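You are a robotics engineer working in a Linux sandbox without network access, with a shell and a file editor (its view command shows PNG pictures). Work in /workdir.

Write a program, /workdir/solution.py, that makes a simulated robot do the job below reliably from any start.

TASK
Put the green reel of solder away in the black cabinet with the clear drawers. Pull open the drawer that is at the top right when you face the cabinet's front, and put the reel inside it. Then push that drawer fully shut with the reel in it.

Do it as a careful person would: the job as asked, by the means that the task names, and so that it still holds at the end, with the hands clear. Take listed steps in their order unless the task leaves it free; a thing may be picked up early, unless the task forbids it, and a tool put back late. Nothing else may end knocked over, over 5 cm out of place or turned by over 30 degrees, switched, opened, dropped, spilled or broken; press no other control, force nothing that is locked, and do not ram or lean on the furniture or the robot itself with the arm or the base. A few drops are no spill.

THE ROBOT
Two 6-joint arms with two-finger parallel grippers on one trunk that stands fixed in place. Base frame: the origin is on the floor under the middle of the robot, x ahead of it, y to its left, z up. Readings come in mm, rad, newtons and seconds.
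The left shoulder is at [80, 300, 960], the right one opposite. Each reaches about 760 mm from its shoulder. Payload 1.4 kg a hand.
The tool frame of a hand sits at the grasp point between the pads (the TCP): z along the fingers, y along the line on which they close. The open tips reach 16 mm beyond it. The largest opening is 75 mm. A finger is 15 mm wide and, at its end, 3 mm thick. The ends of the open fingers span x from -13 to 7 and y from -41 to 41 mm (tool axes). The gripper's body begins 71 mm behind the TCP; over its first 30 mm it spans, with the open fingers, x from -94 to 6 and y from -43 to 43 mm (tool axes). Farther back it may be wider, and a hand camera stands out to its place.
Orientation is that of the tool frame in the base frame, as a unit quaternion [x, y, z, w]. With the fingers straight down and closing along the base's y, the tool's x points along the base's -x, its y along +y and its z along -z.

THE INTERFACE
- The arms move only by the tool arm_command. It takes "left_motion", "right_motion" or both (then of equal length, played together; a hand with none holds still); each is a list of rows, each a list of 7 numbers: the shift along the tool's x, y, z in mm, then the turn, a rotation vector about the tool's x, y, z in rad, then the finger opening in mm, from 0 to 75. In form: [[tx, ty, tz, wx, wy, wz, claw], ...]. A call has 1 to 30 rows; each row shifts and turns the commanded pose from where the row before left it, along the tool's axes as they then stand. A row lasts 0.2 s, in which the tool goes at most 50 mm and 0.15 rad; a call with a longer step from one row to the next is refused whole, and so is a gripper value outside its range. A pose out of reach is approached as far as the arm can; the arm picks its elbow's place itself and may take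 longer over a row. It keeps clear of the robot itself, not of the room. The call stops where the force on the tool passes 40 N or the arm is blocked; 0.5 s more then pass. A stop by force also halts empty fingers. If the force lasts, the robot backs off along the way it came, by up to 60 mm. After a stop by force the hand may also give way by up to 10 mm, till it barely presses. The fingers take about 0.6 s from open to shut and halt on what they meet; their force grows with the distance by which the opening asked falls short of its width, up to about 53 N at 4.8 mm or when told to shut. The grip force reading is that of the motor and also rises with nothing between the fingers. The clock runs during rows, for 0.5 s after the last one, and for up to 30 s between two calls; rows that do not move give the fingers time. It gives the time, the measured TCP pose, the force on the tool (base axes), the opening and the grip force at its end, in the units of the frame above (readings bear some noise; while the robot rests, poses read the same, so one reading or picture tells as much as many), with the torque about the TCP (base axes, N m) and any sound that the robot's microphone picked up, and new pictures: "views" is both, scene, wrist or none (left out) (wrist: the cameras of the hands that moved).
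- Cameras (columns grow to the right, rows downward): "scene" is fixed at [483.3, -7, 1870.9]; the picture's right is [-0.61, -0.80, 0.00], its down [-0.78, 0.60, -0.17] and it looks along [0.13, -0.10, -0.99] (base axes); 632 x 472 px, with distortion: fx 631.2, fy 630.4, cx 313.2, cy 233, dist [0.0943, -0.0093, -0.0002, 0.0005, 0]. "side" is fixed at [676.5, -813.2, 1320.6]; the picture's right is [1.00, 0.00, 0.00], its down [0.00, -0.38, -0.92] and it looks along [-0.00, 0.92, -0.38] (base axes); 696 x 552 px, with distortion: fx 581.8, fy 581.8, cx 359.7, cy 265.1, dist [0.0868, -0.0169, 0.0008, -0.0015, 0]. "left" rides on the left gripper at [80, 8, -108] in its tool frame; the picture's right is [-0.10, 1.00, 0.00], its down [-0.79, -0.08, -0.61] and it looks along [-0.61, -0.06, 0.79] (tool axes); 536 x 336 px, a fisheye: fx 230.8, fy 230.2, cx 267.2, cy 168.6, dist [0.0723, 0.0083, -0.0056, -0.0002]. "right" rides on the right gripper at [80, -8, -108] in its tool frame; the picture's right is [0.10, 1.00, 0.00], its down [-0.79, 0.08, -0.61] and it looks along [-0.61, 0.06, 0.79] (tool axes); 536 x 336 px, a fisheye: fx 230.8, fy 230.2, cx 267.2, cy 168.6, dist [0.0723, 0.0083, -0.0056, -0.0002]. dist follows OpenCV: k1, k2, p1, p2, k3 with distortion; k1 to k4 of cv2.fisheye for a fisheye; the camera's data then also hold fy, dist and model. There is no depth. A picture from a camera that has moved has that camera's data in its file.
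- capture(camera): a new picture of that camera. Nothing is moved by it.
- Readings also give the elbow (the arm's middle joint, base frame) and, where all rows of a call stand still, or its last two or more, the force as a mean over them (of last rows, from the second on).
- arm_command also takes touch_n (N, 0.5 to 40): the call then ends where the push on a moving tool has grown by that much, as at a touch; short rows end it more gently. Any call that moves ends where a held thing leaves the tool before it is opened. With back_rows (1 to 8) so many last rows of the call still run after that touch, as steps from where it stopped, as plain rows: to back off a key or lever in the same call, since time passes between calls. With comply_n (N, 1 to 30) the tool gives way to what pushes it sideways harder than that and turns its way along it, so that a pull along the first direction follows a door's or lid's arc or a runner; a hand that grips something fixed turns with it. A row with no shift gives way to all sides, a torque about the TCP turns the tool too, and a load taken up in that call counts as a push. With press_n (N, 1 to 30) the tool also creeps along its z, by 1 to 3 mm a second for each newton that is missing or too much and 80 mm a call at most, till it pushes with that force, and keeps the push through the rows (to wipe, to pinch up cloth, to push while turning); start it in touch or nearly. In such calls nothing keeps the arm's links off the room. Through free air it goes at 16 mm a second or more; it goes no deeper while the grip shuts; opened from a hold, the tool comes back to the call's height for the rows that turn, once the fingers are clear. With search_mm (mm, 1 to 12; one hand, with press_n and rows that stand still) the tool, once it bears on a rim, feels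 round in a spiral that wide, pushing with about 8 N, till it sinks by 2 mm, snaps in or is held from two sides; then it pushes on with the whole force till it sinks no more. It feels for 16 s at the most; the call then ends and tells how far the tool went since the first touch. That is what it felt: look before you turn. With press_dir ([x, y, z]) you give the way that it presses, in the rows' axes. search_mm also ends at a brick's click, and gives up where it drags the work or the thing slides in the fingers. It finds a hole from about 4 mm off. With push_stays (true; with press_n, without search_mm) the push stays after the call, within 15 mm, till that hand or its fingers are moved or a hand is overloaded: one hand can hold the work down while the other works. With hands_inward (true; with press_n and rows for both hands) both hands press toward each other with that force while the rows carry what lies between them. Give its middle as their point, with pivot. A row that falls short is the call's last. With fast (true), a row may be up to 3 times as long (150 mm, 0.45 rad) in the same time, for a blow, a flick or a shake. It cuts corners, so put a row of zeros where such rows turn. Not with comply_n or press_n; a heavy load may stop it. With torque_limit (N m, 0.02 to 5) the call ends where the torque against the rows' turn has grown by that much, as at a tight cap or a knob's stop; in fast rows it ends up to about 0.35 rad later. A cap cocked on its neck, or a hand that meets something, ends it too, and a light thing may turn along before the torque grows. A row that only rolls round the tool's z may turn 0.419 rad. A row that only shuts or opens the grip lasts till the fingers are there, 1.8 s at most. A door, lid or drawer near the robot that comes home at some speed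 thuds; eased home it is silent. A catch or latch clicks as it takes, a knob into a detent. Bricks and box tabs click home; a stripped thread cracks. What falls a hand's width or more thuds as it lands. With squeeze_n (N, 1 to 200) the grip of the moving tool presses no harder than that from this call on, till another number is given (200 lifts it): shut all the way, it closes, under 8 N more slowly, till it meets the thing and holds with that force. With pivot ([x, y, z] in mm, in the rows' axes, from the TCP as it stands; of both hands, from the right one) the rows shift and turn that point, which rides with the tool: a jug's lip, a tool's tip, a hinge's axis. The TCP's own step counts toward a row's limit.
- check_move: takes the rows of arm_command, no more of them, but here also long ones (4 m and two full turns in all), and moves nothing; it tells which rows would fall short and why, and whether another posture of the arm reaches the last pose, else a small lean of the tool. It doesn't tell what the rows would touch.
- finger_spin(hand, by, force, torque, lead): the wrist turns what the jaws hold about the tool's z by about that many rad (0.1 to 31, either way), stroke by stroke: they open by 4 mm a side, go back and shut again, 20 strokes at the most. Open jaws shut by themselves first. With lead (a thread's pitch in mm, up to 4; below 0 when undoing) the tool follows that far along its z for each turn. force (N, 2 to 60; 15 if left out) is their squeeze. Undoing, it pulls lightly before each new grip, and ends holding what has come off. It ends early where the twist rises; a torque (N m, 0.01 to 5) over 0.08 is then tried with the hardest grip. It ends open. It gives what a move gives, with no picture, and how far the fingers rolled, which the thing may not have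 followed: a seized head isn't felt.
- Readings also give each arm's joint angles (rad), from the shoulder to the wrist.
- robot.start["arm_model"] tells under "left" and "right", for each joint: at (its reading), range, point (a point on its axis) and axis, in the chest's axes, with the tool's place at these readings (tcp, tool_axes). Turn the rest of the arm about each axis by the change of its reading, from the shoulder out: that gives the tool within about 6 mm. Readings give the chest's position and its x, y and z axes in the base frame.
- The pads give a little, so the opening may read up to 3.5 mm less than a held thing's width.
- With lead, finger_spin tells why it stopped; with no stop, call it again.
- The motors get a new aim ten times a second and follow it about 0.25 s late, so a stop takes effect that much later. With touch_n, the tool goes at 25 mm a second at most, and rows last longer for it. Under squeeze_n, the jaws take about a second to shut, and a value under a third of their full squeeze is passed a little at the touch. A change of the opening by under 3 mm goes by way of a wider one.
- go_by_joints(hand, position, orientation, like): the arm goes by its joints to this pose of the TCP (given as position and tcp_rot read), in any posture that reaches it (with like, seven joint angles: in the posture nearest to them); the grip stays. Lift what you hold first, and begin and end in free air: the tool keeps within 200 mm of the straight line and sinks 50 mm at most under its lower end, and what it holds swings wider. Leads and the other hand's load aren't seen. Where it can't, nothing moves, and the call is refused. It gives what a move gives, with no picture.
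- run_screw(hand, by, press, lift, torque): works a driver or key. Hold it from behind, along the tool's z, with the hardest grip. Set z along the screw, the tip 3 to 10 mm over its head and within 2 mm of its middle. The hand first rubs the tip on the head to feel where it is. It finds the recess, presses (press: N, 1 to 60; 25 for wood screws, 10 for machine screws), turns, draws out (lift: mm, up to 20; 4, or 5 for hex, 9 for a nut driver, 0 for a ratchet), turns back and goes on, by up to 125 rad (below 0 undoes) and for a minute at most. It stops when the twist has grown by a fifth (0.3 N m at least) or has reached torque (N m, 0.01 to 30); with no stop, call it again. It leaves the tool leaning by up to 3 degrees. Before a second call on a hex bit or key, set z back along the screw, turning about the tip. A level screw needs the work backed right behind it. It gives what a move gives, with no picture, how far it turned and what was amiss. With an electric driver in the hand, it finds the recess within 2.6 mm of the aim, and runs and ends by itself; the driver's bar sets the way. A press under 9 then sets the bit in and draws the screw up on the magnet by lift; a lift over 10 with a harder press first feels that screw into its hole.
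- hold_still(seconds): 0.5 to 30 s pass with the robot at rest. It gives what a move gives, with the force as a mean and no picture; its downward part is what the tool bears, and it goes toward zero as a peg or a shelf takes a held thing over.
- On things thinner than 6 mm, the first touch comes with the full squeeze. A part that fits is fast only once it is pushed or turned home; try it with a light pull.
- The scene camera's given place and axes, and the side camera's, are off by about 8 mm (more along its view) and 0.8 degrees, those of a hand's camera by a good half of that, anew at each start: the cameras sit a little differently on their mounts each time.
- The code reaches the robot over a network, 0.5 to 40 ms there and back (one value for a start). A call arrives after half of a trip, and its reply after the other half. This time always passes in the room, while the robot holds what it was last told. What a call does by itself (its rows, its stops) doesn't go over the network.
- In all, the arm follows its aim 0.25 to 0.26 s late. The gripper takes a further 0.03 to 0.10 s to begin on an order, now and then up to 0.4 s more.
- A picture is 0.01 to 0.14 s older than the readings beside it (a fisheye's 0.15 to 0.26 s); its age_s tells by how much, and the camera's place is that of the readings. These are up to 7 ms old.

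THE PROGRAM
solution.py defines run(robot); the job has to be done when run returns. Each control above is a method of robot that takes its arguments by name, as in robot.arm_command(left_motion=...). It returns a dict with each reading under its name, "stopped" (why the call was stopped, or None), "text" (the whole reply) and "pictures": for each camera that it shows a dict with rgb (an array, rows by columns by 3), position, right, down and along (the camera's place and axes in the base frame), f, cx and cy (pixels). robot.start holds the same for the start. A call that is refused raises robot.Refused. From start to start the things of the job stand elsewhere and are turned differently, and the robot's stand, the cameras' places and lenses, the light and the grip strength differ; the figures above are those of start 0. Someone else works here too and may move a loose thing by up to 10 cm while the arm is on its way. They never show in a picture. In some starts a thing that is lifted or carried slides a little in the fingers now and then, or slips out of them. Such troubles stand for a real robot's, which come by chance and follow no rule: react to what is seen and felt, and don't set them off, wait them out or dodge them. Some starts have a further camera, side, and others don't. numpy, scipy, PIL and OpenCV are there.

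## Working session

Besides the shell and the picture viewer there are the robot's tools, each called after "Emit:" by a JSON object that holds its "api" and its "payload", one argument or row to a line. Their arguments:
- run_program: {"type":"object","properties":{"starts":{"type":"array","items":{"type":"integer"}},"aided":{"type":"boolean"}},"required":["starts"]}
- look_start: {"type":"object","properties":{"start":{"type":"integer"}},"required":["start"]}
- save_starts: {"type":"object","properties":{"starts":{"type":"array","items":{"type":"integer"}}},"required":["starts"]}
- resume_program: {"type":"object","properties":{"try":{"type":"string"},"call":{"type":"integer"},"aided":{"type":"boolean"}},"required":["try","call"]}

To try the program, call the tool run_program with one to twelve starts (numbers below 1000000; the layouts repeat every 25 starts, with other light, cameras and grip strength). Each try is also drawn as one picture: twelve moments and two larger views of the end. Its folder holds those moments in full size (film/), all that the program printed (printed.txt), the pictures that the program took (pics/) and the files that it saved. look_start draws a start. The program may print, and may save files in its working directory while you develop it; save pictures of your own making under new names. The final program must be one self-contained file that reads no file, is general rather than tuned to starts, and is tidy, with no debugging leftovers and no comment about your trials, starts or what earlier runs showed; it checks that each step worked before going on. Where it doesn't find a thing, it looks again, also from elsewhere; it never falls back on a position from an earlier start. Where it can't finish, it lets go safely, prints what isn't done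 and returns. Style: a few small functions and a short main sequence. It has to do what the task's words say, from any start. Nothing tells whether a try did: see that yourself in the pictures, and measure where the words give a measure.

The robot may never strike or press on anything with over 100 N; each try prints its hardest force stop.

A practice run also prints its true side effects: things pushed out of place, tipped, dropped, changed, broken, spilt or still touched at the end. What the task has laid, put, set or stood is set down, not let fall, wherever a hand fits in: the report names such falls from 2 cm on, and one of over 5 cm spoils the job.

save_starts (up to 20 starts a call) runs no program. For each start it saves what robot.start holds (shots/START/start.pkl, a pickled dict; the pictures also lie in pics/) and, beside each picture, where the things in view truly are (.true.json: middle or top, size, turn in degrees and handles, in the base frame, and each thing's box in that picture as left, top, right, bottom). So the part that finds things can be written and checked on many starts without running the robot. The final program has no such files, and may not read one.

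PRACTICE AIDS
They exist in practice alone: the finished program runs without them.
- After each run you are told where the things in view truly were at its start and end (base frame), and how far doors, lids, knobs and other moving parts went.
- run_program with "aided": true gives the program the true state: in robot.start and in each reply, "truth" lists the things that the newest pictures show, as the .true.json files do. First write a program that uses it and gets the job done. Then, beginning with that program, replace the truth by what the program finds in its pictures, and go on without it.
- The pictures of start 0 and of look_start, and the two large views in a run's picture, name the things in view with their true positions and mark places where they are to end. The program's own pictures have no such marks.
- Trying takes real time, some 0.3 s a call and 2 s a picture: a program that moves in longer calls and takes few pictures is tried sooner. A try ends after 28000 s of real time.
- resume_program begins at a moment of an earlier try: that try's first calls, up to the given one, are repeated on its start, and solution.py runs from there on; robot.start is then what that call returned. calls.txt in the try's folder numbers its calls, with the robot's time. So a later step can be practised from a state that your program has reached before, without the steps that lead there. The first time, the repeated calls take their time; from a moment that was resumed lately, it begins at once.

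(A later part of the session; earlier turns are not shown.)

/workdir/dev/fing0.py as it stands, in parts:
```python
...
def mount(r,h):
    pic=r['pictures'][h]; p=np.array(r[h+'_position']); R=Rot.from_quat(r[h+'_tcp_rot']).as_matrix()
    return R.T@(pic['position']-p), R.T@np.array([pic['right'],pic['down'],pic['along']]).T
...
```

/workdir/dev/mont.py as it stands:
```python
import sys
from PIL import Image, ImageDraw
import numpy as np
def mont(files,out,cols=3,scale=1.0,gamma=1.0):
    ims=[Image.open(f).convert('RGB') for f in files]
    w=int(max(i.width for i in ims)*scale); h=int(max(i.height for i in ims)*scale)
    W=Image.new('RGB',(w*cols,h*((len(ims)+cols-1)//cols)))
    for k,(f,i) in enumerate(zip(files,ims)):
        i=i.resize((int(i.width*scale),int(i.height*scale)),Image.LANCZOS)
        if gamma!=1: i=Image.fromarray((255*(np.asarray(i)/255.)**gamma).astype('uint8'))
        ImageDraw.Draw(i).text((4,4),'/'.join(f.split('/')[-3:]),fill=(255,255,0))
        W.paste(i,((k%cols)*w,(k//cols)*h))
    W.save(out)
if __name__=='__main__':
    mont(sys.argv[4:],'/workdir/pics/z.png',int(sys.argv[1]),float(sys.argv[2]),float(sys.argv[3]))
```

View /workdir/pics/z.png

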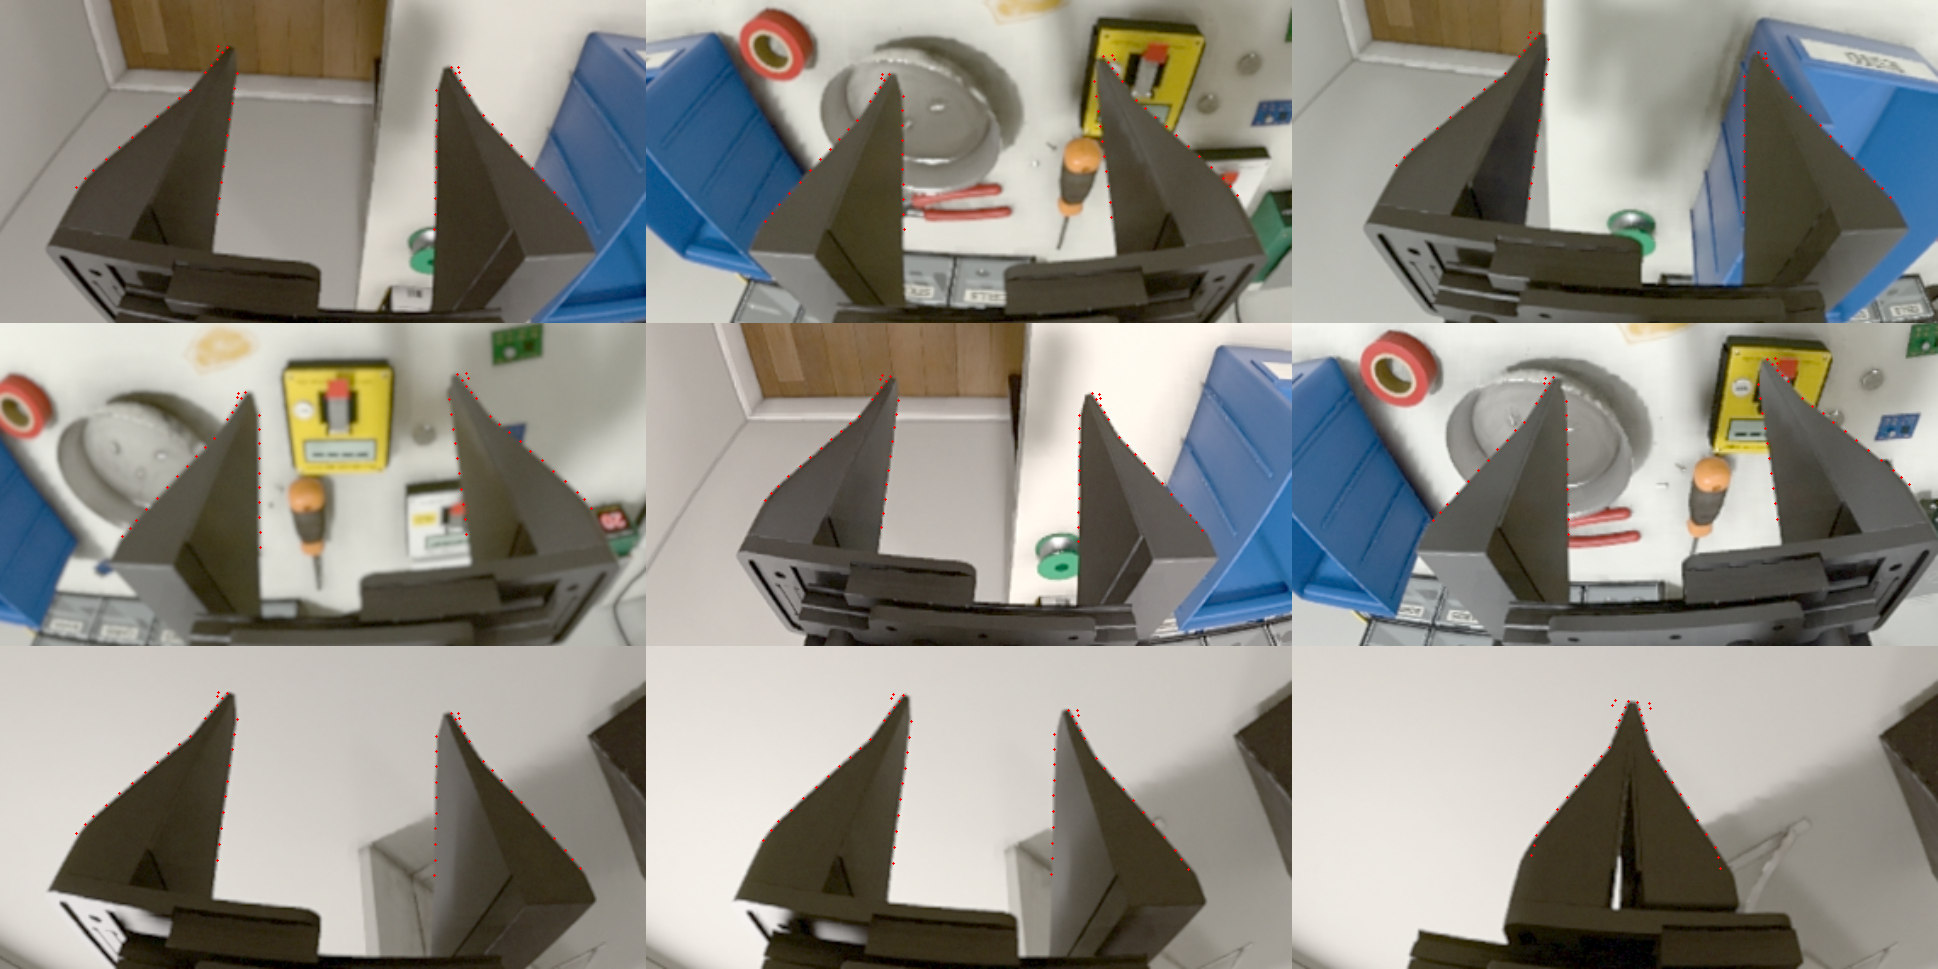

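```bash
cd /workdir/dev; cat > core.py <<'E'
import numpy as np
import cv2
from scipy import ndimage
from scipy.optimize import least_squares
from scipy.spatial.transform import Rotation

UP = np.array([0.0, 0.0, 1.0])
PITCH_Y, PITCH_Z = 102.0, 77.5
FRONT_W, FRONT_H = 95.0, 70.0

def turn(vector):
    return Rotation.from_rotvec(vector).as_matrix()

def turn_between(a, b):
    return Rotation.from_matrix(b @ a.T).as_rotvec()

def tool_axes(heading, tilt, roll=0.0):
    return (Rotation.from_euler("ZY", [heading, -tilt], degrees=True).as_matrix()
            @ np.diag([-1.0, 1.0, -1.0]) @ turn(np.radians(roll) * UP))

class View:
    def __init__(self, picture):
        self.data = picture
        self.rgb = picture["rgb"].astype(np.float32)
        self.grey = ndimage.gaussian_filter(self.rgb.mean(2), 0.6)
        self.log = np.log(self.grey + 8)
        self.p = np.array(picture["position"], float)
        self.R = np.array([picture["right"], picture["down"], picture["along"]], float).T

    def pixels(self, points, shift=np.zeros(6)):
        shift = np.asarray(shift, float)
        c = (points - self.p - shift[..., None, :3]) @ (turn(shift[..., 3:]) @ self.R)
        d, k = self.data, self.data["dist"]
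        r = np.hypot(c[..., 0], c[..., 1]) + 1e-9
        if d["model"] == "fisheye":
            a = np.arctan2(r, c[..., 2])
            bent = a * np.polyval([k[3], k[2], k[1], k[0], 1], a * a)
        else:
            a = r / np.maximum(c[..., 2], 0.3 * r)
            bent = a * np.polyval([k[4], k[1], k[0], 1], a * a)
        return c[..., :2] * (bent / r)[..., None] * [d["f"], d["fy"]] + [d["cx"], d["cy"]]

def sample(image, pixels):
    return ndimage.map_coordinates(image, [pixels[..., 1], pixels[..., 0]], order=1, cval=np.nan)

def search(score, spread, first=1500, rounds=8):
    rng = np.random.default_rng(0)
    spread = np.array(spread, float)
    trials = rng.normal(size=(first, len(spread))) * spread
    for _ in range(rounds):
        best = trials[np.argsort(-score(trials))[:30]]
        spread *= 0.6
        trials = np.r_[best, np.repeat(best, 12, 0) + rng.normal(size=(360, len(spread))) * spread]
    return best[0]

def edge_normals(view, points, along, light, shift):
    at = view.pixels(points, shift)
    t = view.pixels(points + along, shift) - at
    n = np.c_[t[:, 1], -t[:, 0]] / np.linalg.norm(t, axis=1)[:, None]
    return at, n * np.sign(((view.pixels(points + light, shift) - at) * n).sum(1))[:, None]

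def fit_edges(view, points, along, light, shift, spread, image=None, least=12):
    image = view.grey if image is None else image
    for reach in (4, 3, 2):
        at, n = edge_normals(view, points, along, light, shift)
        steps = np.arange(-reach, reach + 0.1, 0.2)
        line = at[:, None] + steps[:, None] * n[:, None]
        rise = np.nan_to_num(sample(image, line + 0.75 * n[:, None]) - sample(image, line - 0.75 * n[:, None]))
        peak = rise.argmax(1)
        seen = (rise.max(1) > least) & (peak > 0) & (peak < len(steps) - 1)
        found = at + steps[peak][:, None] * n
        def misses(s):
            return ((view.pixels(points, s) - found) * n).sum(1)
        shift = least_squares(lambda s: np.r_[misses(s)[seen] / 0.6, s / spread], shift, loss="soft_l1", x_scale=spread).x
    return shift, seen & (np.abs(misses(shift)) < 1.0)

FINGER_EDGES = [([8.45, 6.2, -14.2], [8.67, 18.45, -44.3], 1, 10),
                ([-2.5, -1.17, 12.1], [-36.3, 0.56, -25.0], -1, 10),
                ([8.23, 1.55, 12.1], [8.21, 4.54, -3.9], 1, 5)]

def finger_outline(gap):
    rows = []
    for side in (1, -1):
        for a, b, outward, count in FINGER_EDGES:
            for point in np.linspace(a, b, count):
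                rows.append(np.array([point + [0, gap / 2, 0], np.subtract(b, a) / 30, [0, outward, 0]]) * [1, side, 1])
    return np.swapaxes(rows, 0, 1)

def mount_from_fingers(view, gap):
    points, along, light = finger_outline(gap)
    _, n = edge_normals(view, points, along, light, np.zeros(6))
    def score(shifts):
        at = view.pixels(points, shifts)
        return np.nansum(np.clip(sample(view.log, at + 2 * n) - sample(view.log, at - 2 * n), -0.1, 0.7), -1)
    spread = np.array([4, 4, 4, 0.004, 0.004, 0.004])
    shift, seen = fit_edges(view, points, along, light, search(score, spread, 3000), spread)
    return shift, seen.mean()

def front_outlines(opened=0.0):
    rows = []
    for col in range(4):
        for row in range(3):
            middle = np.array([-opened * (col == row == 0), col * PITCH_Y, -row * PITCH_Z])
            for side in (1, -1):
                for t in np.linspace(-0.4, 0.4, 7):
                    rows.append([middle + [0, side * FRONT_W / 2, t * FRONT_H], [0, 0, 1], [0, -side, 0]])
                    rows.append([middle + [0, t * FRONT_W, side * FRONT_H / 2], [0, 1, 0], [0, 0, -side]])
    return np.swapaxes(rows, 0, 1)

def fit_fronts(view, origin, axes, spread, skip=0):
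    points, along, light = front_outlines()[:, skip:] @ axes.T
    points = points + origin
    bars = ndimage.gaussian_filter(ndimage.minimum_filter(view.log, 3), 1)
    def score(shifts):
        contrast = (sample(view.log, view.pixels((points + 10 * light)[::3], shifts))
                    - sample(bars, view.pixels((points - 3.5 * light)[::3], shifts)))
        return np.nansum(np.clip(contrast, -0.2, 0.8), -1)
    return fit_edges(view, points, along, light, search(score, spread, 3000), spread)

class Hand:
    def __init__(self, robot, name):
        self.robot, self.name = robot, name
        self.offset, self.twist = np.zeros(3), np.eye(3)
        self.take(robot.start)
        self.aim, self.grip = (self.read_p, self.read_R), 75.0
        view = View(robot.start["pictures"][name])
        view.p, view.R = self.read_R.T @ (view.p - self.read_p), self.read_R.T @ view.R
        shift, q = mount_from_fingers(view, self.gap)
        self.mount = view.p + shift[:3], turn(shift[3:]) @ view.R
        print('mount', self.mount[0], q)

    def take(self, reply):
        LOG.append(reply)
        self.reply = reply
        self.read_p = np.array(reply[self.name + "_position"], float)
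        self.read_R = Rotation.from_quat(reply[self.name + "_tcp_rot"]).as_matrix()
        self.gap = reply[self.name + "_finger_gap"]
        self.force = np.array(reply[self.name + "_force"], float)

    @property
    def p(self): return self.read_p + self.offset
    @property
    def R(self): return self.twist @ self.read_R

    def step(self, shift=np.zeros(3), spin=np.zeros(3), grip=None, speed=30.0, rest=0, tag='', **options):
        self.grip = self.grip if grip is None else float(grip)
        p, R = self.aim
        count = int(max(1, np.ceil(np.linalg.norm(shift) / speed), np.ceil(np.linalg.norm(spin) / 0.13)))
        rows = [[*(turn(spin * k / count) @ R).T @ shift / count, *R.T @ spin / count, self.grip] for k in range(count)]
        rows = np.array(rows + [[0] * 6 + [self.grip]] * rest).tolist()
        self.aim = p + shift, turn(spin) @ R
        ok = True
        for k in range(0, len(rows), 30):
            self.take(self.robot.arm_command(**{self.name + "_motion": rows[k:k + 30]}, **options))
            if self.reply["stopped"] or "out of reach" in self.reply["text"]:
                print('   !!', self.reply["stopped"], [l for l in self.reply["text"].split('\n') if 'reach' in l])
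                self.aim = self.read_p, self.read_R
                ok = False
                break
        r = self.reply
        print(f'  {tag} t', r['time'], 'p', self.p, 'lag', self.aim[0] - self.read_p, 'f', self.force, 'gap', self.gap, 'q', np.degrees(r[self.name + '_joint angles']).round()[[0, 1, 3, 4, 5, 6]], [l for l in r['text'].split('\n') if 'sound' in l or 'heard' in l], [t['now'] for t in r.get('truth', []) if t['name'] == 'top right small parts cabinet drawer'])
        return ok

    def go(self, p, R, within=None, **options):
        ok = self.step(p - self.p, turn_between(self.R, R), **options)
        for _ in range(5 if within else 0):
            if not ok or np.linalg.norm(p - self.p) < within:
                break
            ok = self.step(p - self.p, turn_between(self.R, R), tag='fix')
        return ok

    def view(self):
        r = self.robot.capture(camera=self.name)
        view = View(r["pictures"][self.name])
        view.p, view.R = self.p + self.R @ self.mount[0], self.R @ self.mount[1]
        LOG.append(dict(r, view=(view.p, view.R), hand=(self.p, self.R), read=(self.read_p, self.read_R), gap=self.gap))
        return view

    def locate(self, origin, axes, spread, skip=0):
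        view = self.view()
        shift, seen = fit_fronts(view, origin, axes, np.repeat(spread, 3), skip)
        R = turn(shift[3:]) @ self.R
        p = view.p + shift[:3] - R @ self.mount[0]
        self.offset, self.twist = p - self.read_p, R @ self.read_R.T
        LOG[-1]['fit'] = shift
        print('locate', seen.sum(), 'offset', self.offset, 'twist', np.degrees(Rotation.from_matrix(self.twist).as_rotvec()), 'in cab', axes.T @ (self.p - origin))

import pickle
LOG = []
np.set_printoptions(precision=1, suppress=True, linewidth=200)
def save(): pickle.dump(LOG, open('log.pkl', 'wb'))
def truth(r, name):
    return next((t for t in r['truth'] if t['name'] == name), None)
def true_cabinet(robot):
    t = truth(robot.start, 'top right small parts cabinet drawer')
    yaw = np.degrees(np.arctan2(-t['axis'][1], -t['axis'][0])); axes = turn(np.radians(yaw) * UP)
    return np.array(t['handles'][0]) + axes @ [10, 0, -5.5], axes, yaw
E
cd ..; cat dev/core.py > solution.py; cat >> solution.py <<'E'
def run(robot):
    O, A, yaw = true_cabinet(robot)
    h = Hand(robot, 'right')
    d, roll = (10, -90) if yaw > -20 else (30, 90)
    R = tool_axes(yaw + d, 90, roll)
    h.go(np.array([520, -280, 1000.]), tool_axes(0, 65))
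    h.go(O + A @ [-130, 0, 25], R, grip=30)
    h.locate(O, A, [15, .05])
    h.go(O + A @ [-60, 0, 5.5], R, within=3)
    h.locate(O, A, [6, .02])
    h.go(O + A @ [-40, 0, 5.5], R, within=2)
    h.locate(O, A, [6, .02])
    for k in range(7):
        h.step(A @ [5, 0, 0], speed=5, rest=2)
    h.locate(O, A, [6, .02])
    robot.capture(camera='side')
    h.step(grip=0, rest=4)
    h.locate(O, A, [6, .02])
    for k in range(8):
        h.step(A @ [-20, 0, 0], speed=10, rest=2, views='both' if k % 2 else 'none')
    h.locate(O, A, [6, .02], 28)
    h.step(grip=30, rest=3)
    h.step(A @ [-40, 0, 0])
    h.locate(O, A, [6, .02], 28)
    h.step(A @ [0, 0, 90])
    h.view()
    h.step(A @ [0, -120, 0], views='both')
    robot.capture(camera='side')
    save()
E
```

```text
(no output)
```

Emit:
{"api": "run_program", "payload": {
  "starts": [0,3],
  "aided": true
}}

```text
start 0: the program ran to its end; ended at 34 s after 35 calls; force stops 2, the hardest at 46 N; side effects: none; picture: runs/006_start0/film.png
truly, at the start (base frame, mm): top right small parts cabinet drawer middle [860.0, -73.0, 925.0], slid to 0.0 (shut 0.0, open 125.0); solder reel middle [689.0, -197.0, 754.0], turned 175.0 degrees; tester's TEST key middle [474.0, 357.0, 764.0], slid to -0.0 (shut 0.0, open 2.0); cell tester's contact clip middle [465.0, 383.0, 770.0], turned to -0.0 degrees (shut 0.0, open 100.0); cell tester middle [495.0, 380.0, 754.0], turned -96.0 degrees; pencil middle [270.0, 250.0, 744.0], turned -90.0 degrees; steel parts dish middle [520.0, 200.0, 761.0], turned -90.0 degrees; rechargeable cell middle [488.0, 475.0, 742.0], turned -66.0 degrees; rechargeable cell middle [529.0, 448.0, 742.0], turned -116.0 degrees; insulating tape middle [445.0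, 90.0, 749.0], turned -90.0 degrees; small circuit board middle [450.0, 520.0, 744.0], turned -83.0 degrees; cross screwdriver middle [660.0, 330.0, 755.0], turned -6.0 degrees; cell charger's contact clip middle [600.0, 475.0, 770.0], turned to -0.0 degrees (shut 0.0, open 100.0); small circuit board middle [542.0, 518.0, 744.0], turned -89.0 degrees; parts bin middle [540.0, -50.0, 802.0], turned -90.0 degrees; pliers middle [658.0, 178.0, 748.0], turned -81.0 degrees
truly, at the end (base frame, mm): top right small parts cabinet drawer middle [737.0, -73.0, 925.0], slid to 122.5 (shut 0.0, open 125.0); solder reel middle [689.0, -197.0, 754.0], turned 175.0 degrees; top right small parts cabinet drawer inside top [739.0, -73.0, 906.0], turned -90.0 degrees; cell tester's contact clip middle [465.0, 383.0, 770.0], turned to -0.0 degrees (shut 0.0, open 100.0); cell tester middle [495.0, 380.0, 754.0], turned -96.0 degrees; pencil middle [270.0, 250.0, 744.0], turned -90.0 degrees; steel parts dish middle [520.0, 200.0, 761.0], turned -90.0 degrees; rechargeable cell middle [488.0, 475.0, 742.0], turned -66.0 degrees; rechargeable cell middle [529.0, 448.0, 742.0], turned -116.0 degrees; insulating tape middle [445.0, 90.0, 749.0], turned -90.0 degrees; small circuit board middle [450.0, 520.0, 744.0], turned -83.0 degrees; cross screwdriver middle [660.0, 330.0, 755.0], turned -6.0 degrees; parts bin middle [540.0, -50.0, 802.0], turned -90.0 degrees; cell charger's contact clip middle [600.0, 475.0, 770.0], turned to -0.0 degrees (shut 0.0, open 100.0); small circuit board middle [542.0, 518.0, 744.0], turned -89.0 degrees; used adapter board middle [628.0, -70.0, 748.0], turned -82.0 degrees
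truly, parts that move: top right small parts cabinet drawer slides from 0 (shut) to 125 (open) mm: 0 at the start, 0 to 124.8 on the way, 122.5 at the end; tester's TEST key slides from 0 (shut) to 2 (open) mm: -0 at the start, -0 to -0 on the way, -0 at the end; cell tester's contact clip turns from 0 (shut) to 100 (open) degrees: -0 at the start, -0 to -0 on the way, -0 at the end; cell charger's contact clip turns from 0 (shut) to 100 (open) degrees: -0 at the start, -0 to -0 on the way, -0 at the end; middle right small parts cabinet drawer slides from 0 (shut) to 125 (open) mm: 0 at the start, 0 to 0 on the way, 0 at the end; top third small parts cabinet drawer slides from 0 (shut) to 125 (open) mm: 0 at the start, 0 to 0 on the way, 0 at the end; middle third small parts cabinet drawer slides from 0 (shut) to 125 (open) mm: 0 at the start, 0 to 0 on the way, 0 at the end; bottom right small parts cabinet drawer slides from 0 (shut) to 125 (open) mm: 0 at the start, 0 to 0 on the way, 0 at the end
5 -7.4] f [-24.8  -4.6   2. ] gap 29.9 q [ 26.  76.  47. -36. 109. -94.] [] [-0.0]
   !! stopped in row 2 (right hand): the force on the tool passed its limit at 40 N (the readings are from after the stop); the commanded pose is now the measured one []
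   t 16.2 p [764.8 -71.2 939.2] lag [0. 0. 0.] f [ 2.5  2.7 -0.5] gap 29.9 q [ 26.  78.  43. -35. 112. -94.] [] [-0.0]
locate 116 offset [  2.4   2.5 -20.5] twist [ 1.8  3.8 -4.9] in cab [-24.1   2.6   5.3]
   t 18.1 p [762.3 -68.8 942.1] lag [ 0.6 -1.6 -1.3] f [4.6 3.9 0.3] gap 2.7 q [ 26.  77.  44. -36. 112. -94.] [] [-0.0]
locate 96 offset [  9.9   5.3 -18.4] twist [-1.   5.8 -4.6] in cab [-17.2   7.    8.7]
   t 19.6 p [751.7 -66.1 944.1] lag [-1.3 -1.5 -1.2] f [8.1 4.9 0.2] gap 2.8 q [ 27.  71.  56. -41. 112. -94.] [] [16.9]
   t 20.9 p [732.4 -66.5 943.6] lag [-2.  -1.1 -0.7] f [7.  4.6 0.5] gap 2.7 q [ 28.  67.  66. -47. 113. -94.] [] [36.2]
   t 22.2 p [710.3 -66.9 943.2] lag [ 0.1 -0.7 -0.3] f [5.5 4.  0.6] gap 2.8 q [ 29.  62.  75. -51. 114. -94.] [] [58.2]
   t 23.5 p [691.5 -66.7 943.1] lag [-1.1 -0.9 -0.2] f [ 6.2  5.5 -0.1] gap 2.8 q [ 30.  59.  82. -55. 115. -94.] [] [77.1]
   t 24.8 p [671.4 -66.6 942.6] lag [-1.  -1.   0.3] f [5.3 4.1 0.2] gap 2.8 q [ 31.  56.  89. -59. 116. -94.] [] [97.2]
   t 26.1 p [650.6 -66.8 942.6] lag [-0.2 -0.8  0.3] f [5.  5.2 0.3] gap 2.8 q [ 32.  53.  95. -62. 117. -94.] [] [118.0]
   t 27.5 p [641.4 -63.9 943. ] lag [-11.   -3.7  -0.1] f [19.9  8.8  0.2] gap 2.8 q [ 32.  51.  99. -64. 115. -94.] [] [124.8]
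   !! stopped in row 3 (right hand): the force on the tool passed its limit at 46 N (the readings are from after the stop); the commanded pose is now the measured one []
   t 28.4 p [642.8 -63.8 942.5] lag [0. 0. 0.] f [-2.5 -4.3  1.6] gap 2.8 q [ 31.  50. 100. -64. 111. -94.] [] [123.2]
locate 61 offset [ 19.7  -4.5 -16.1] twist [ 1.1  6.2 -1. ] in cab [-134.4   -0.6    9.3]
   t 30.1 p [650.6 -74.8 944.7] lag [2.  1.2 0.1] f [-1.3 -2.   0.9] gap 29.9 q [ 32.  50. 100. -64. 112. -94.] [] [122.5]
   t 31.0 p [614.  -72.6 937.6] lag [-1.4 -1.   7.2] f [ 4.1  2.3 -3. ] gap 29.9 q [ 34.  47. 109. -69. 115. -94.] [] [122.5]
locate 107 offset [ 20.6  -8.8 -24.3] twist [1.3 5.4 0.2] in cab [-172.1   -3.9   -6.1]
   t 32.3 p [ 611.   -78.9 1016.5] lag [ 2.5  1.  10.1] f [ 2.6  1.5 -3.4] gap 29.9 q [ 34.  33. 109. -54. 115. -94.] [] [122.5]
   t 33.6 p [ 608.8 -195.9 1024. ] lag [ 4.7 -2.   2.6] f [ 3.3  0.9 -0.9] gap 29.9 q [ 20.  22. 124. -59. 101. -93.] [] [122.5]

start 3: the program ran to its end; ended at 34 s after 34 calls; force stops 0; side effects: none; picture: runs/006_start3/film.png
truly, at the start (base frame, mm): top right small parts cabinet drawer middle [769.0, -165.0, 925.0], slid to 0.0 (shut 0.0, open 125.0); solder reel middle [566.0, -127.0, 754.0], turned 168.0 degrees; top right small parts cabinet drawer inside top [770.0, -166.0, 906.0], turned -135.0 degrees; used adapter board middle [403.0, 304.0, 744.0], turned -135.0 degrees; insulating tape middle [590.0, 244.0, 749.0], turned -135.0 degrees; pencil middle [580.0, 481.0, 744.0], turned -135.0 degrees; parts bin middle [559.0, 78.0, 802.0], turned -135.0 degrees; box of wood screws middle [668.0, -251.0, 766.0], turned -51.0 degrees; steel parts dish middle [721.0, 269.0, 761.0], turned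 -135.0 degrees; used adapter board middle [608.0, 49.0, 748.0], turned -149.0 degrees; used adapter board middle [607.0, 1.0, 748.0], turned -127.0 degrees; middle right small parts cabinet drawer middle [769.0, -165.0, 848.0], slid to 0.0 (shut 0.0, open 125.0); small circuit board middle [748.0, -144.0, 755.0], turned -128.0 degrees; bottom right small parts cabinet drawer middle [769.0, -165.0, 770.0], slid to 0.0 (shut 0.0, open 125.0); tester's TEST key middle [800.0, 412.0, 764.0], slid to -0.0 (shut 0.0, open 2.0); pliers middle [803.0, 156.0, 748.0], turned -126.0 degrees
truly, at the end (base frame, mm): top right small parts cabinet drawer middle [681.0, -77.0, 925.0], slid to 124.3 (shut 0.0, open 125.0); solder reel middle [566.0, -127.0, 754.0], turned 168.0 degrees; top right small parts cabinet drawer inside top [682.0, -78.0, 906.0], turned -135.0 degrees; used adapter board middle [403.0, 304.0, 744.0], turned -135.0 degrees; insulating tape middle [590.0, 244.0, 749.0], turned -135.0 degrees; parts bin middle [559.0, 78.0, 802.0], turned -135.0 degrees; pencil middle [580.0, 481.0, 744.0], turned -135.0 degrees; used adapter board middle [607.0, 1.0, 748.0], turned -127.0 degrees; used adapter board middle [608.0, 49.0, 748.0], turned -149.0 degrees; middle right small parts cabinet drawer middle [769.0, -165.0, 848.0], slid to 0.0 (shut 0.0, open 125.0); steel parts dish middle [721.0, 269.0, 761.0], turned -135.0 degrees; top third small parts cabinet drawer middle [841.0, -93.0, 925.0], slid to 0.0 (shut 0.0, open 125.0); rubber foot middle [807.0, -85.0, 833.0], turned -135.0 degrees; box of wood screws middle [668.0, -251.0, 766.0], turned -51.0 degrees; used adapter board middle [735.0, 14.0, 744.0], turned -104.0 degrees; small circuit board middle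 [748.0, -144.0, 755.0], turned -128.0 degrees
truly, parts that move: top right small parts cabinet drawer slides from 0 (shut) to 125 (open) mm: 0 at the start, 0 to 124.8 on the way, 124.3 at the end; middle right small parts cabinet drawer slides from 0 (shut) to 125 (open) mm: 0 at the start, 0 to 0 on the way, 0 at the end; bottom right small parts cabinet drawer slides from 0 (shut) to 125 (open) mm: 0 at the start, 0 to 0 on the way, 0 at the end; tester's TEST key slides from 0 (shut) to 2 (open) mm: -0 at the start, -0 to -0 on the way, -0 at the end; top third small parts cabinet drawer slides from 0 (shut) to 125 (open) mm: 0 at the start, 0 to 0 on the way, 0 at the end; middle third small parts cabinet drawer slides from 0 (shut) to 125 (open) mm: 0 at the start, 0 to 0 on the way, 0 at the end; bottom third small parts cabinet drawer slides from 0 (shut) to 125 (open) mm: 0 at the start, 0 to 0 on the way, 0 at the end; top second small parts cabinet drawer slides from 0 (shut) to 125 (open) mm: 0 at the start, 0 to 0 on the way, 0 at the end
59.  82. -52. 133.  94.] [] [0.0]
   t 12.7 p [701.7 -91.7 945.4] lag [ 3.2 -0.5 -5.8] f [-5.6 -2.3  2.4] gap 30.4 q [ 24.  59.  82. -51. 132.  94.] [] [0.0]
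   t 13.8 p [704.3 -92.1 944. ] lag [ 4.1 -3.7 -4.4] f [-7.7 -2.   2.5] gap 30.4 q [ 24.  60.  81. -51. 132.  94.] [] [-0.0]
   t 14.9 p [706.2 -90.8 943.5] lag [ 5.7 -8.5 -3.9] f [-8.9 -2.2  2.8] gap 30.4 q [ 24.  60.  80. -50. 131.  94.] [] [-0.0]
   t 16.1 p [708.  -89.7 943.1] lag [  7.5 -13.2  -3.5] f [-10.8  -1.7   1.8] gap 30.4 q [ 23.  60.  80. -50. 131.  94.] [] [-0.0]
locate 87 offset [-4.8  6.4 -4.5] twist [-4.   0.3  1.5] in cab [-21.6  11.2   6.3]
   t 18.0 p [710.8 -89.1 939.8] lag [  6.5 -14.   -1.5] f [-9.1 -0.5  1.3] gap 2.8 q [ 23.  61.  79. -50. 130.  94.] [] [-0.0]
locate 97 offset [-5.2  7.1 -4.6] twist [-4.3  0.2  1.3] in cab [-22.1  12.7   4.2]
   t 19.6 p [705.  -82.3 940.2] lag [-2.3 -5.9 -2. ] f [7.1 2.9 0.4] gap 2.8 q [ 24.  60.  80. -50. 131.  94.] [] [5.8]
   t 20.9 p [692.1 -68.2 939.8] lag [-3.5 -5.9 -1.6] f [5.1 1.7 0. ] gap 2.8 q [ 26.  59.  83. -52. 133.  94.] [] [23.6]
   t 22.2 p [677.1 -54.1 940.1] lag [-2.7 -5.8 -1.9] f [5.3 2.5 0.2] gap 2.8 q [ 28.  58.  85. -53. 135.  94.] [] [45.0]
   t 23.6 p [664.5 -40.7 940.2] lag [-4.2 -5.1 -2. ] f [8.3 3.7 0.6] gap 2.8 q [ 30.  57.  87. -54. 137.  94.] [] [61.8]
   t 24.9 p [649.7 -26.  939.9] lag [-3.6 -5.6 -1.7] f [ 7.4  3.7 -0.6] gap 2.8 q [ 33.  56.  89. -55. 139.  94.] [] [82.6]
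   t 26.3 p [635.9 -12.  940. ] lag [-3.9 -5.5 -1.8] f [ 5.6  2.6 -0.1] gap 2.8 q [ 35.  56.  90. -56. 142.  94.] [] [102.0]
   t 27.6 p [622.7   1.  939.9] lag [-4.8 -4.4 -1.7] f [5.1 1.  0.7] gap 2.8 q [ 37.  55.  91. -56. 144.  94.] [] [120.4]
   t 29.0 p [618.4   5.5 940.6] lag [-14.7   5.3  -2.4] f [12.8  1.4  0.5] gap 2.8 q [ 38.  55.  92. -56. 144.  94.] [] [124.8]
locate 85 offset [-0.3  0.9 -8.2] twist [-4.4 -0.3 -0.3] in cab [-145.8   13.2    1.5]
   t 30.7 p [608.8   7.5 932.5] lag [-0.2 -2.9  2.1] f [-1.8 -1.6  1.7] gap 29.5 q [ 40.  55.  92. -57. 148.  94.] [] [124.3]
   t 31.7 p [582.3  33.  931.1] lag [-2.  -0.1  3.5] f [ 2.8  3.1 -1.2] gap 29.5 q [ 44.  54.  93. -57. 153.  95.] [] [124.3]
locate 75 offset [-1.2  5.6 -7.5] twist [-4.   0.3 -1.1] in cab [-202.5   10.6   -3.7]
   t 33.0 p [ 580.6   36.  1014.1] lag [-1.2  1.6 11.2] f [-0.5  0.5 -1.9] gap 29.5 q [ 44.  43.  92. -44. 153.  95.] [] [124.3]
   t 34.4 p [ 498.6  -44.6 1020.7] lag [-4.  -2.7  4.6] f [ 4.6  4.  -1.1] gap 29.5 q [ 44.  22. 126. -58. 153.  95.] [] [124.3]
```

```bash
cd /workdir && head -24 runs/006_start0/printed.txt | cut -c1-170; head -14 runs/006_start3/printed.txt | cut -c1-170; ls runs/006_start0/pics | grep png | tr '\n' ' '; python3 dev/mont.py 2 1.4 0.7 $(ls runs/006_start0/pics/*right.png | tail -3) $(ls runs/006_start0/pics/*side.png | tail -1) $(ls runs/006_start3/pics/*side.png | tail -2)
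```

```text
mount [  78.2   -2.2 -103. ] 0.96
   t 2.4 p [ 522.1 -280.5  996.7] lag [-2.1  0.5  3.3] f [ 5.1 -0.3  0.7] gap 75.1 q [  3.   1. 122.  -8.  92.   2.] [] [0.0]
   t 5.5 p [653.1 -75.  966.4] lag [ 1.8  2.5 -2.6] f [-4.4 -3.1  2.2] gap 29.7 q [ 30.  50.  95. -55. 110. -90.] [] [0.0]
locate 127 offset [ 10.8  -8.6 -17.5] twist [ 2.3  4.9 -1.6] in cab [-123.1  -10.6   13.4]
   t 6.8 p [725.6 -71.4 945.6] lag [ 3.2  0.9 -7.2] f [-9.2 -5.1  2.7] gap 29.7 q [ 27.  64.  73. -52. 105. -94.] [] [0.0]
  fix t 7.6 p [726.9 -71.2 940.6] lag [ 3.4 -0.8 -6.9] f [-6.4 -3.3  1.9] gap 29.7 q [ 27.  64.  72. -51. 105. -94.] [] [0.0]
locate 146 offset [  8.2  -3.2 -21.6] twist [ 1.5  3.7 -1.3] in cab [-62.7   7.2   1. ]
   t 8.4 p [746.6 -73.4 942.1] lag [ 3.8 -0.5 -8. ] f [-12.1  -5.4   3.3] gap 29.7 q [ 25.  67.  64. -45. 104. -94.] [] [0.0]
locate 133 offset [  4.3   1.7 -22.1] twist [ 1.6  3.4 -1.3] in cab [-44.3   4.5   6.1]
   t 9.7 p [747.9 -67.6 941.7] lag [ 3.6 -1.4 -8.1] f [-7.1 -3.4  1.4] gap 29.7 q [ 25.  69.  61. -43. 104. -94.] [] [0.0]
   t 10.8 p [753.5 -68.2 941.9] lag [ 3.  -0.8 -8.3] f [-6.8 -2.2  2. ] gap 29.7 q [ 25.  70.  58. -42. 104. -94.] [] [0.0]
   t 12.0 p [759.  -67.8 941. ] lag [ 2.5 -1.2 -7.4] f [-12.7  -6.    3.3] gap 29.7 q [ 25.  72.  55. -41. 103. -94.] [] [0.0]
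   t 13.1 p [762.3 -67.8 941.8] lag [ 4.2 -1.2 -8.2] f [-13.5  -4.5   2.3] gap 29.9 q [ 25.  73.  53. -39. 104. -94.] [] [-0.0]
   t 14.2 p [763.6 -67.6 941. ] lag [ 7.9 -1.4 -7.4] f [-20.4  -5.5   2.9] gap 29.9 q [ 25.  74.  50. -38. 106. -94.] [] [-0.0]
   t 15.3 p [764.7 -67.5 941. ] lag [11.8 -1.5 -7.4] f [-24.8  -4.6   2. ] gap 29.9 q [ 26.  76.  47. -36. 109. -94.] [] [-0.0]
   !! stopped in row 2 (right hand): the force on the tool passed its limit at 40 N (the readings are from after the stop); the commanded pose is now the measured one []
   t 16.2 p [764.8 -71.2 939.2] lag [0. 0. 0.] f [ 2.5  2.7 -0.5] gap 29.9 q [ 26.  78.  43. -35. 112. -94.] [] [-0.0]
locate 116 offset [  2.4   2.5 -20.5] twist [ 1.8  3.8 -4.9] in cab [-24.1   2.6   5.3]
   t 18.1 p [762.3 -68.8 942.1] lag [ 0.6 -1.6 -1.3] f [4.6 3.9 0.3] gap 2.7 q [ 26.  77.  44. -36. 112. -94.] [] [-0.0]
locate 96 offset [  9.9   5.3 -18.4] twist [-1.   5.8 -4.6] in cab [-17.2   7.    8.7]
   t 19.6 p [751.7 -66.1 944.1] lag [-1.3 -1.5 -1.2] f [8.1 4.9 0.2] gap 2.8 q [ 27.  71.  56. -41. 112. -94.] [] [16.9]
   t 20.9 p [732.4 -66.5 943.6] lag [-2.  -1.1 -0.7] f [7.  4.6 0.5] gap 2.7 q [ 28.  67.  66. -47. 113. -94.] [] [36.2]
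   t 22.2 p [710.3 -66.9 943.2] lag [ 0.1 -0.7 -0.3] f [5.5 4.  0.6] gap 2.8 q [ 29.  62.  75. -51. 114. -94.] [] [58.2]
   t 23.5 p [691.5 -66.7 943.1] lag [-1.1 -0.9 -0.2] f [ 6.2  5.5 -0.1] gap 2.8 q [ 30.  59.  82. -55. 115. -94.] [] [77.1]
mount [  84.    -5.3 -105.3] 0.88
   t 2.4 p [ 521.5 -279.9  998.2] lag [-1.5 -0.1  1.8] f [ 4.7 -0.4  2.9] gap 75.0 q [  3.   1. 122.  -7.  93.   2.] [] [0.0]
   t 5.7 p [622.3 -23.1 963.8] lag [ 1.3  1.9 -1.5] f [-6.3 -5.4  2.7] gap 30.4 q [ 36.  49.  97. -56. 141.  89.] [] [0.0]
locate 115 offset [ 1.6 -0.8  5.1] twist [-1.6  3.2 -0.2] in cab [-129.    -2.8   33.4]
   t 7.0 p [674.4 -69.7 940.9] lag [ 1.6  0.9 -1.4] f [-5.8 -3.3  3.9] gap 30.4 q [ 28.  58.  90. -61. 133.  90.] [] [0.0]
locate 80 offset [-6.9  0.8 -3.2] twist [-4.   0.7  3.6] in cab [-68.   -4.4  -2.9]
   t 7.9 p [688.5 -83.2 941.7] lag [ 1.9 -0.7 -2.1] f [-7.6 -3.6  4.1] gap 30.4 q [ 26.  58.  84. -53. 134.  94.] [] [0.0]
locate 89 offset [-6.6  6.6 -3.2] twist [-3.8 -0.3  1.4] in cab [-45.2   5.2   6.2]
   t 9.2 p [692.3 -82.  944.1] lag [ 1.9  0.4 -4.5] f [-5.3 -1.5  2.2] gap 30.4 q [ 25.  58.  83. -52. 134.  94.] [] [0.0]
   t 10.4 p [695.5 -85.  944.9] lag [ 2.3 -0.2 -5.3] f [-3.5 -1.   1.1] gap 30.4 q [ 25.  59.  83. -52. 133.  94.] [] [0.0]
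   t 11.5 p [698.9 -88.1 944.4] lag [ 2.4 -0.6 -4.8] f [-6.3 -1.4  1.1] gap 30.4 q [ 25.  59.  82. -52. 133.  94.] [] [0.0]
   t 12.7 p [701.7 -91.7 945.4] lag [ 3.2 -0.5 -5.8] f [-5.6 -2.3  2.4] gap 30.4 q [ 24.  59.  82. -51. 132.  94.] [] [0.0]
   t 13.8 p [704.3 -92.1 944. ] lag [ 4.1 -3.7 -4.4] f [-7.7 -2.   2.5] gap 30.4 q [ 24.  60.  81. -51. 132.  94.] [] [-0.0]
   t 14.9 p [706.2 -90.8 943.5] lag [ 5.7 -8.5 -3.9] f [-8.9 -2.2  2.8] gap 30.4 q [ 24.  60.  80. -50. 131.  94.] [] [-0.0]
000_left.png 000_right.png 000_scene.png 000_side.png 004_right.png 007_right.png 009_right.png 019_right.png 020_side.png 022_right.png 024_right.png 024_scene.png 026_right.png 026_scene.png 028_right.png 028_scene.png 030_right.png 030_scene.png 031_right.png 034_right.png 036_right.png 037_right.png 037_scene.png 038_side.png 
```

View /workdir/pics/z.png

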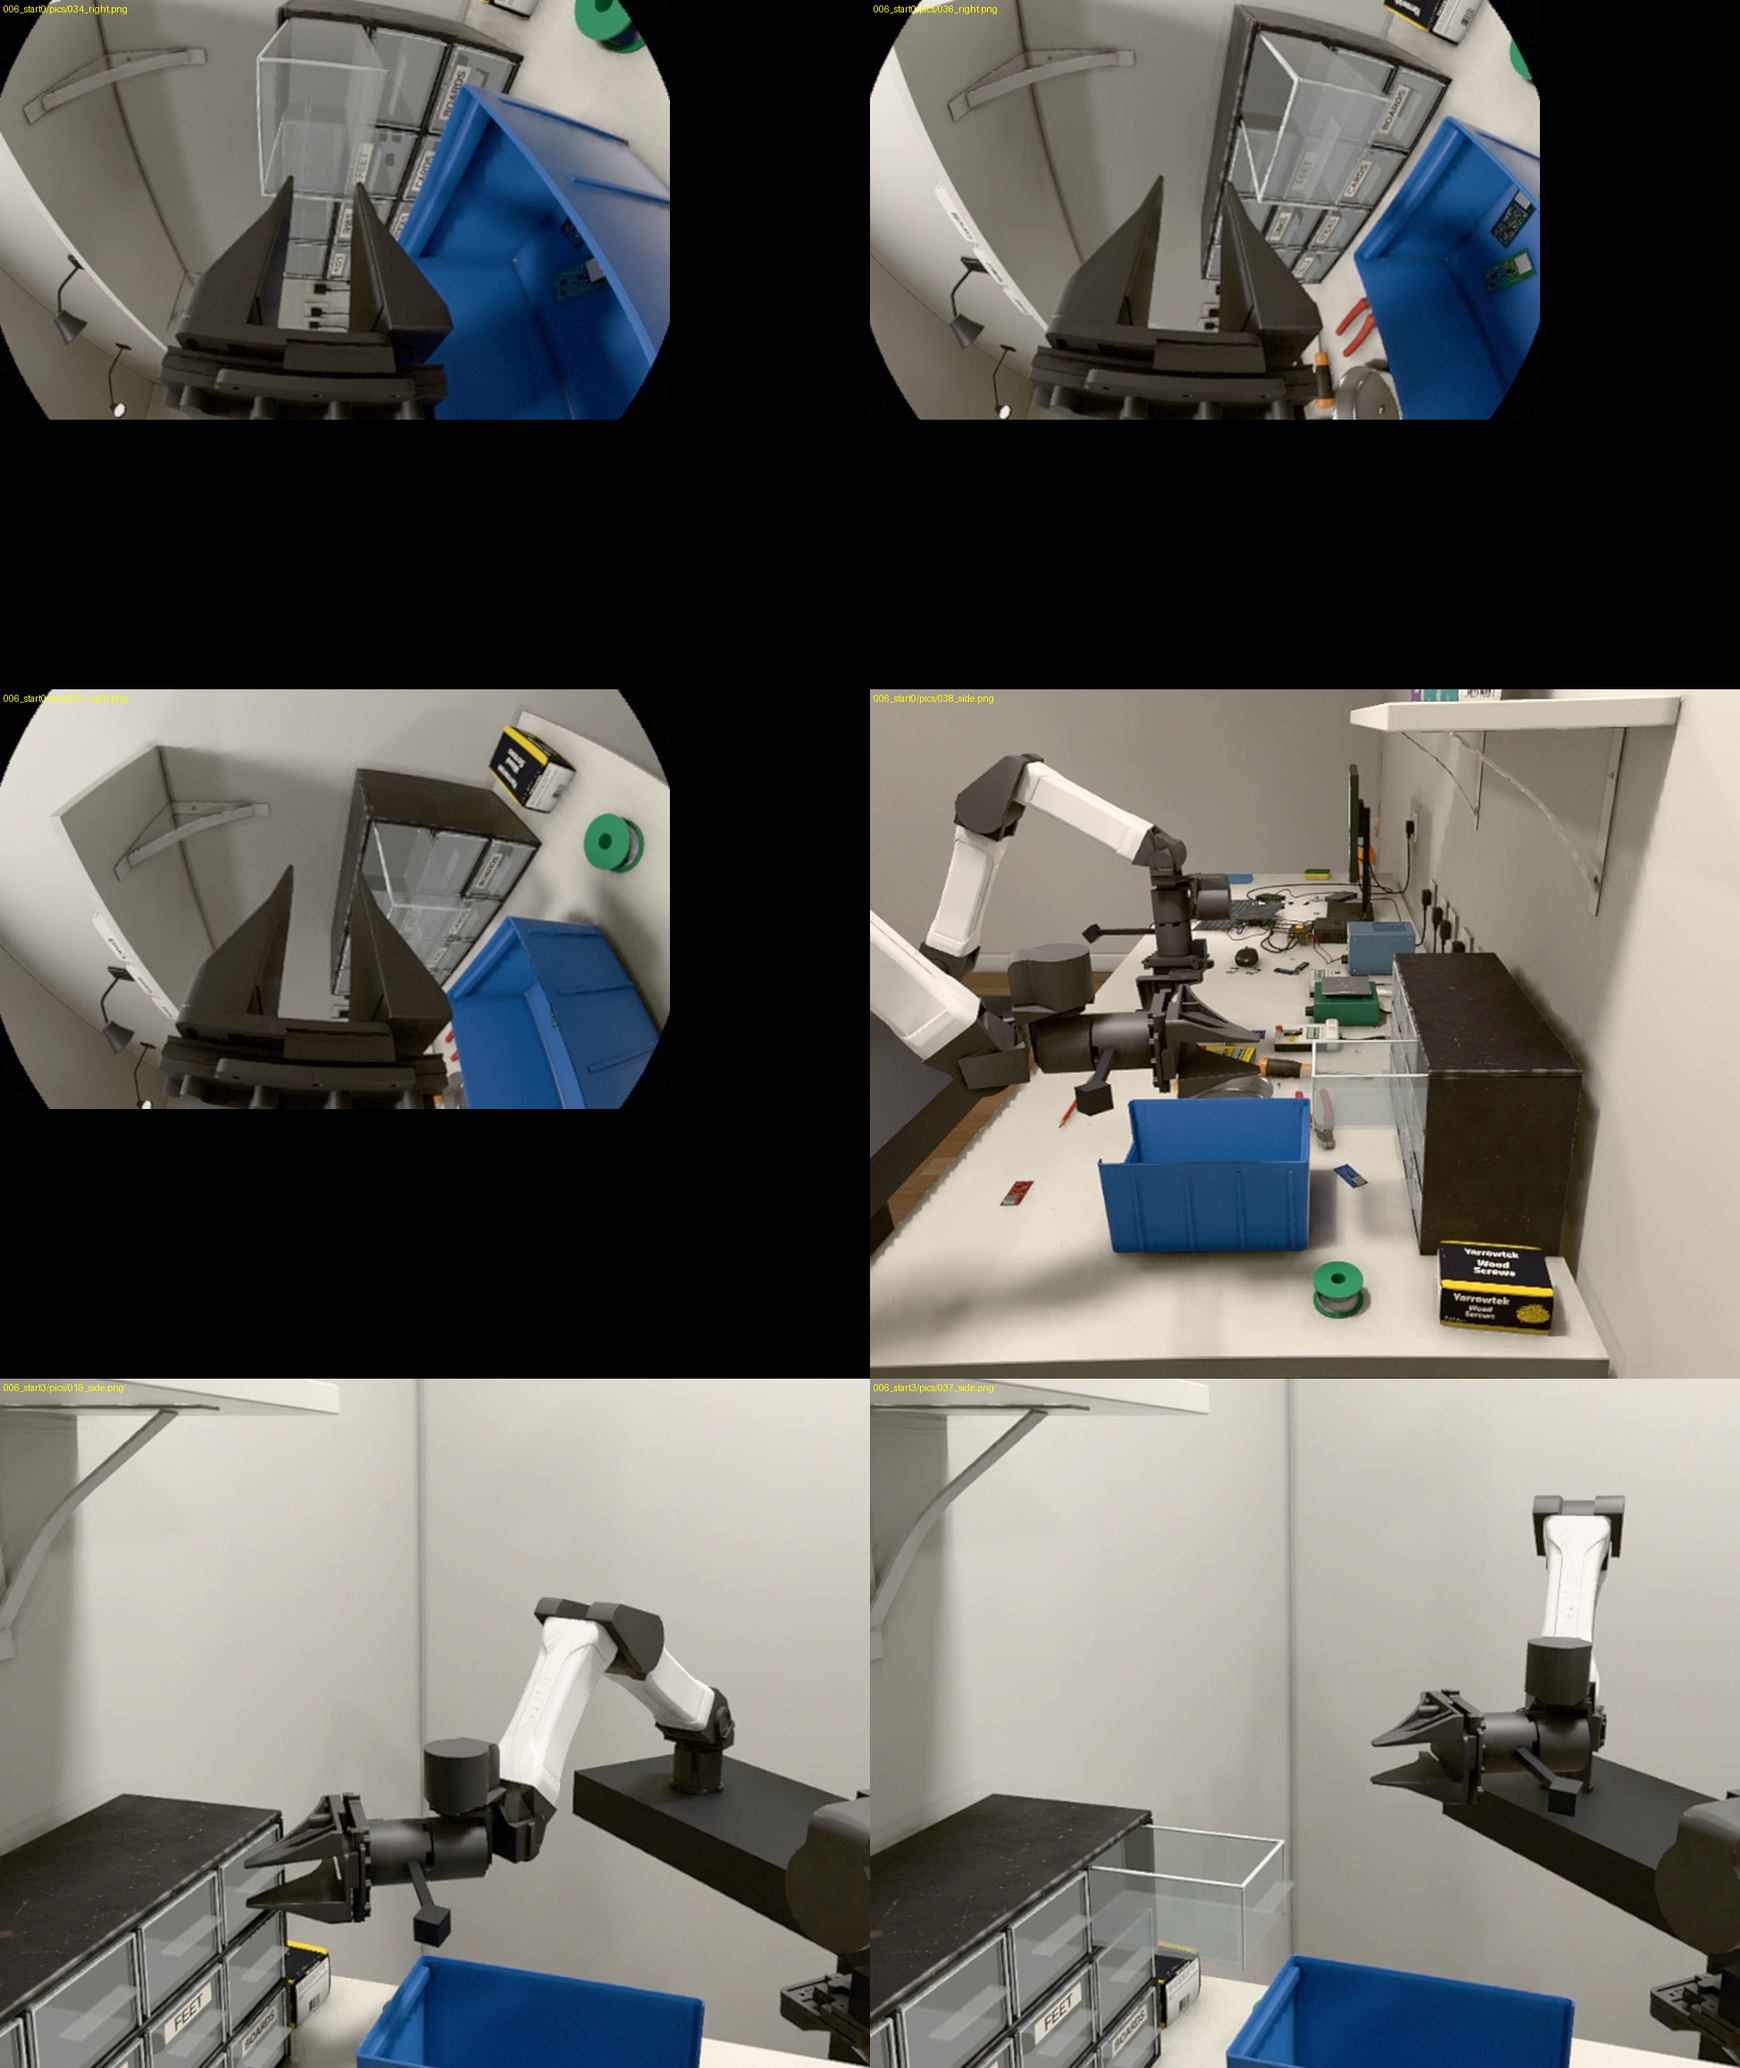

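```bash
cd /workdir && python3 - <<'E'
from PIL import Image
import numpy as np
W=Image.new('RGB',(1600,1300))
def g(im): return Image.fromarray((255*(np.asarray(im)/255.)**0.6).astype('uint8'))
im=Image.open('runs/006_start0/pics/020_side.png').convert('RGB'); W.paste(g(im.crop((340,250,500,380)).resize((800,650),Image.LANCZOS)),(0,0))
im=Image.open('runs/006_start3/pics/018_side.png').convert('RGB'); W.paste(g(im.crop((150,330,310,460)).resize((800,650),Image.LANCZOS)),(800,0))
im=Image.open('runs/006_start0/pics/022_right.png').convert('RGB'); W.paste(g(im.crop((140,50,380,245)).resize((800,650),Image.LANCZOS)),(0,650))
im=Image.open('runs/006_start0/pics/028_right.png').convert('RGB'); W.paste(g(im.crop((140,50,380,245)).resize((800,650),Image.LANCZOS)),(800,650))
W.save('pics/z.png')
E
```

```text
(no output)
```

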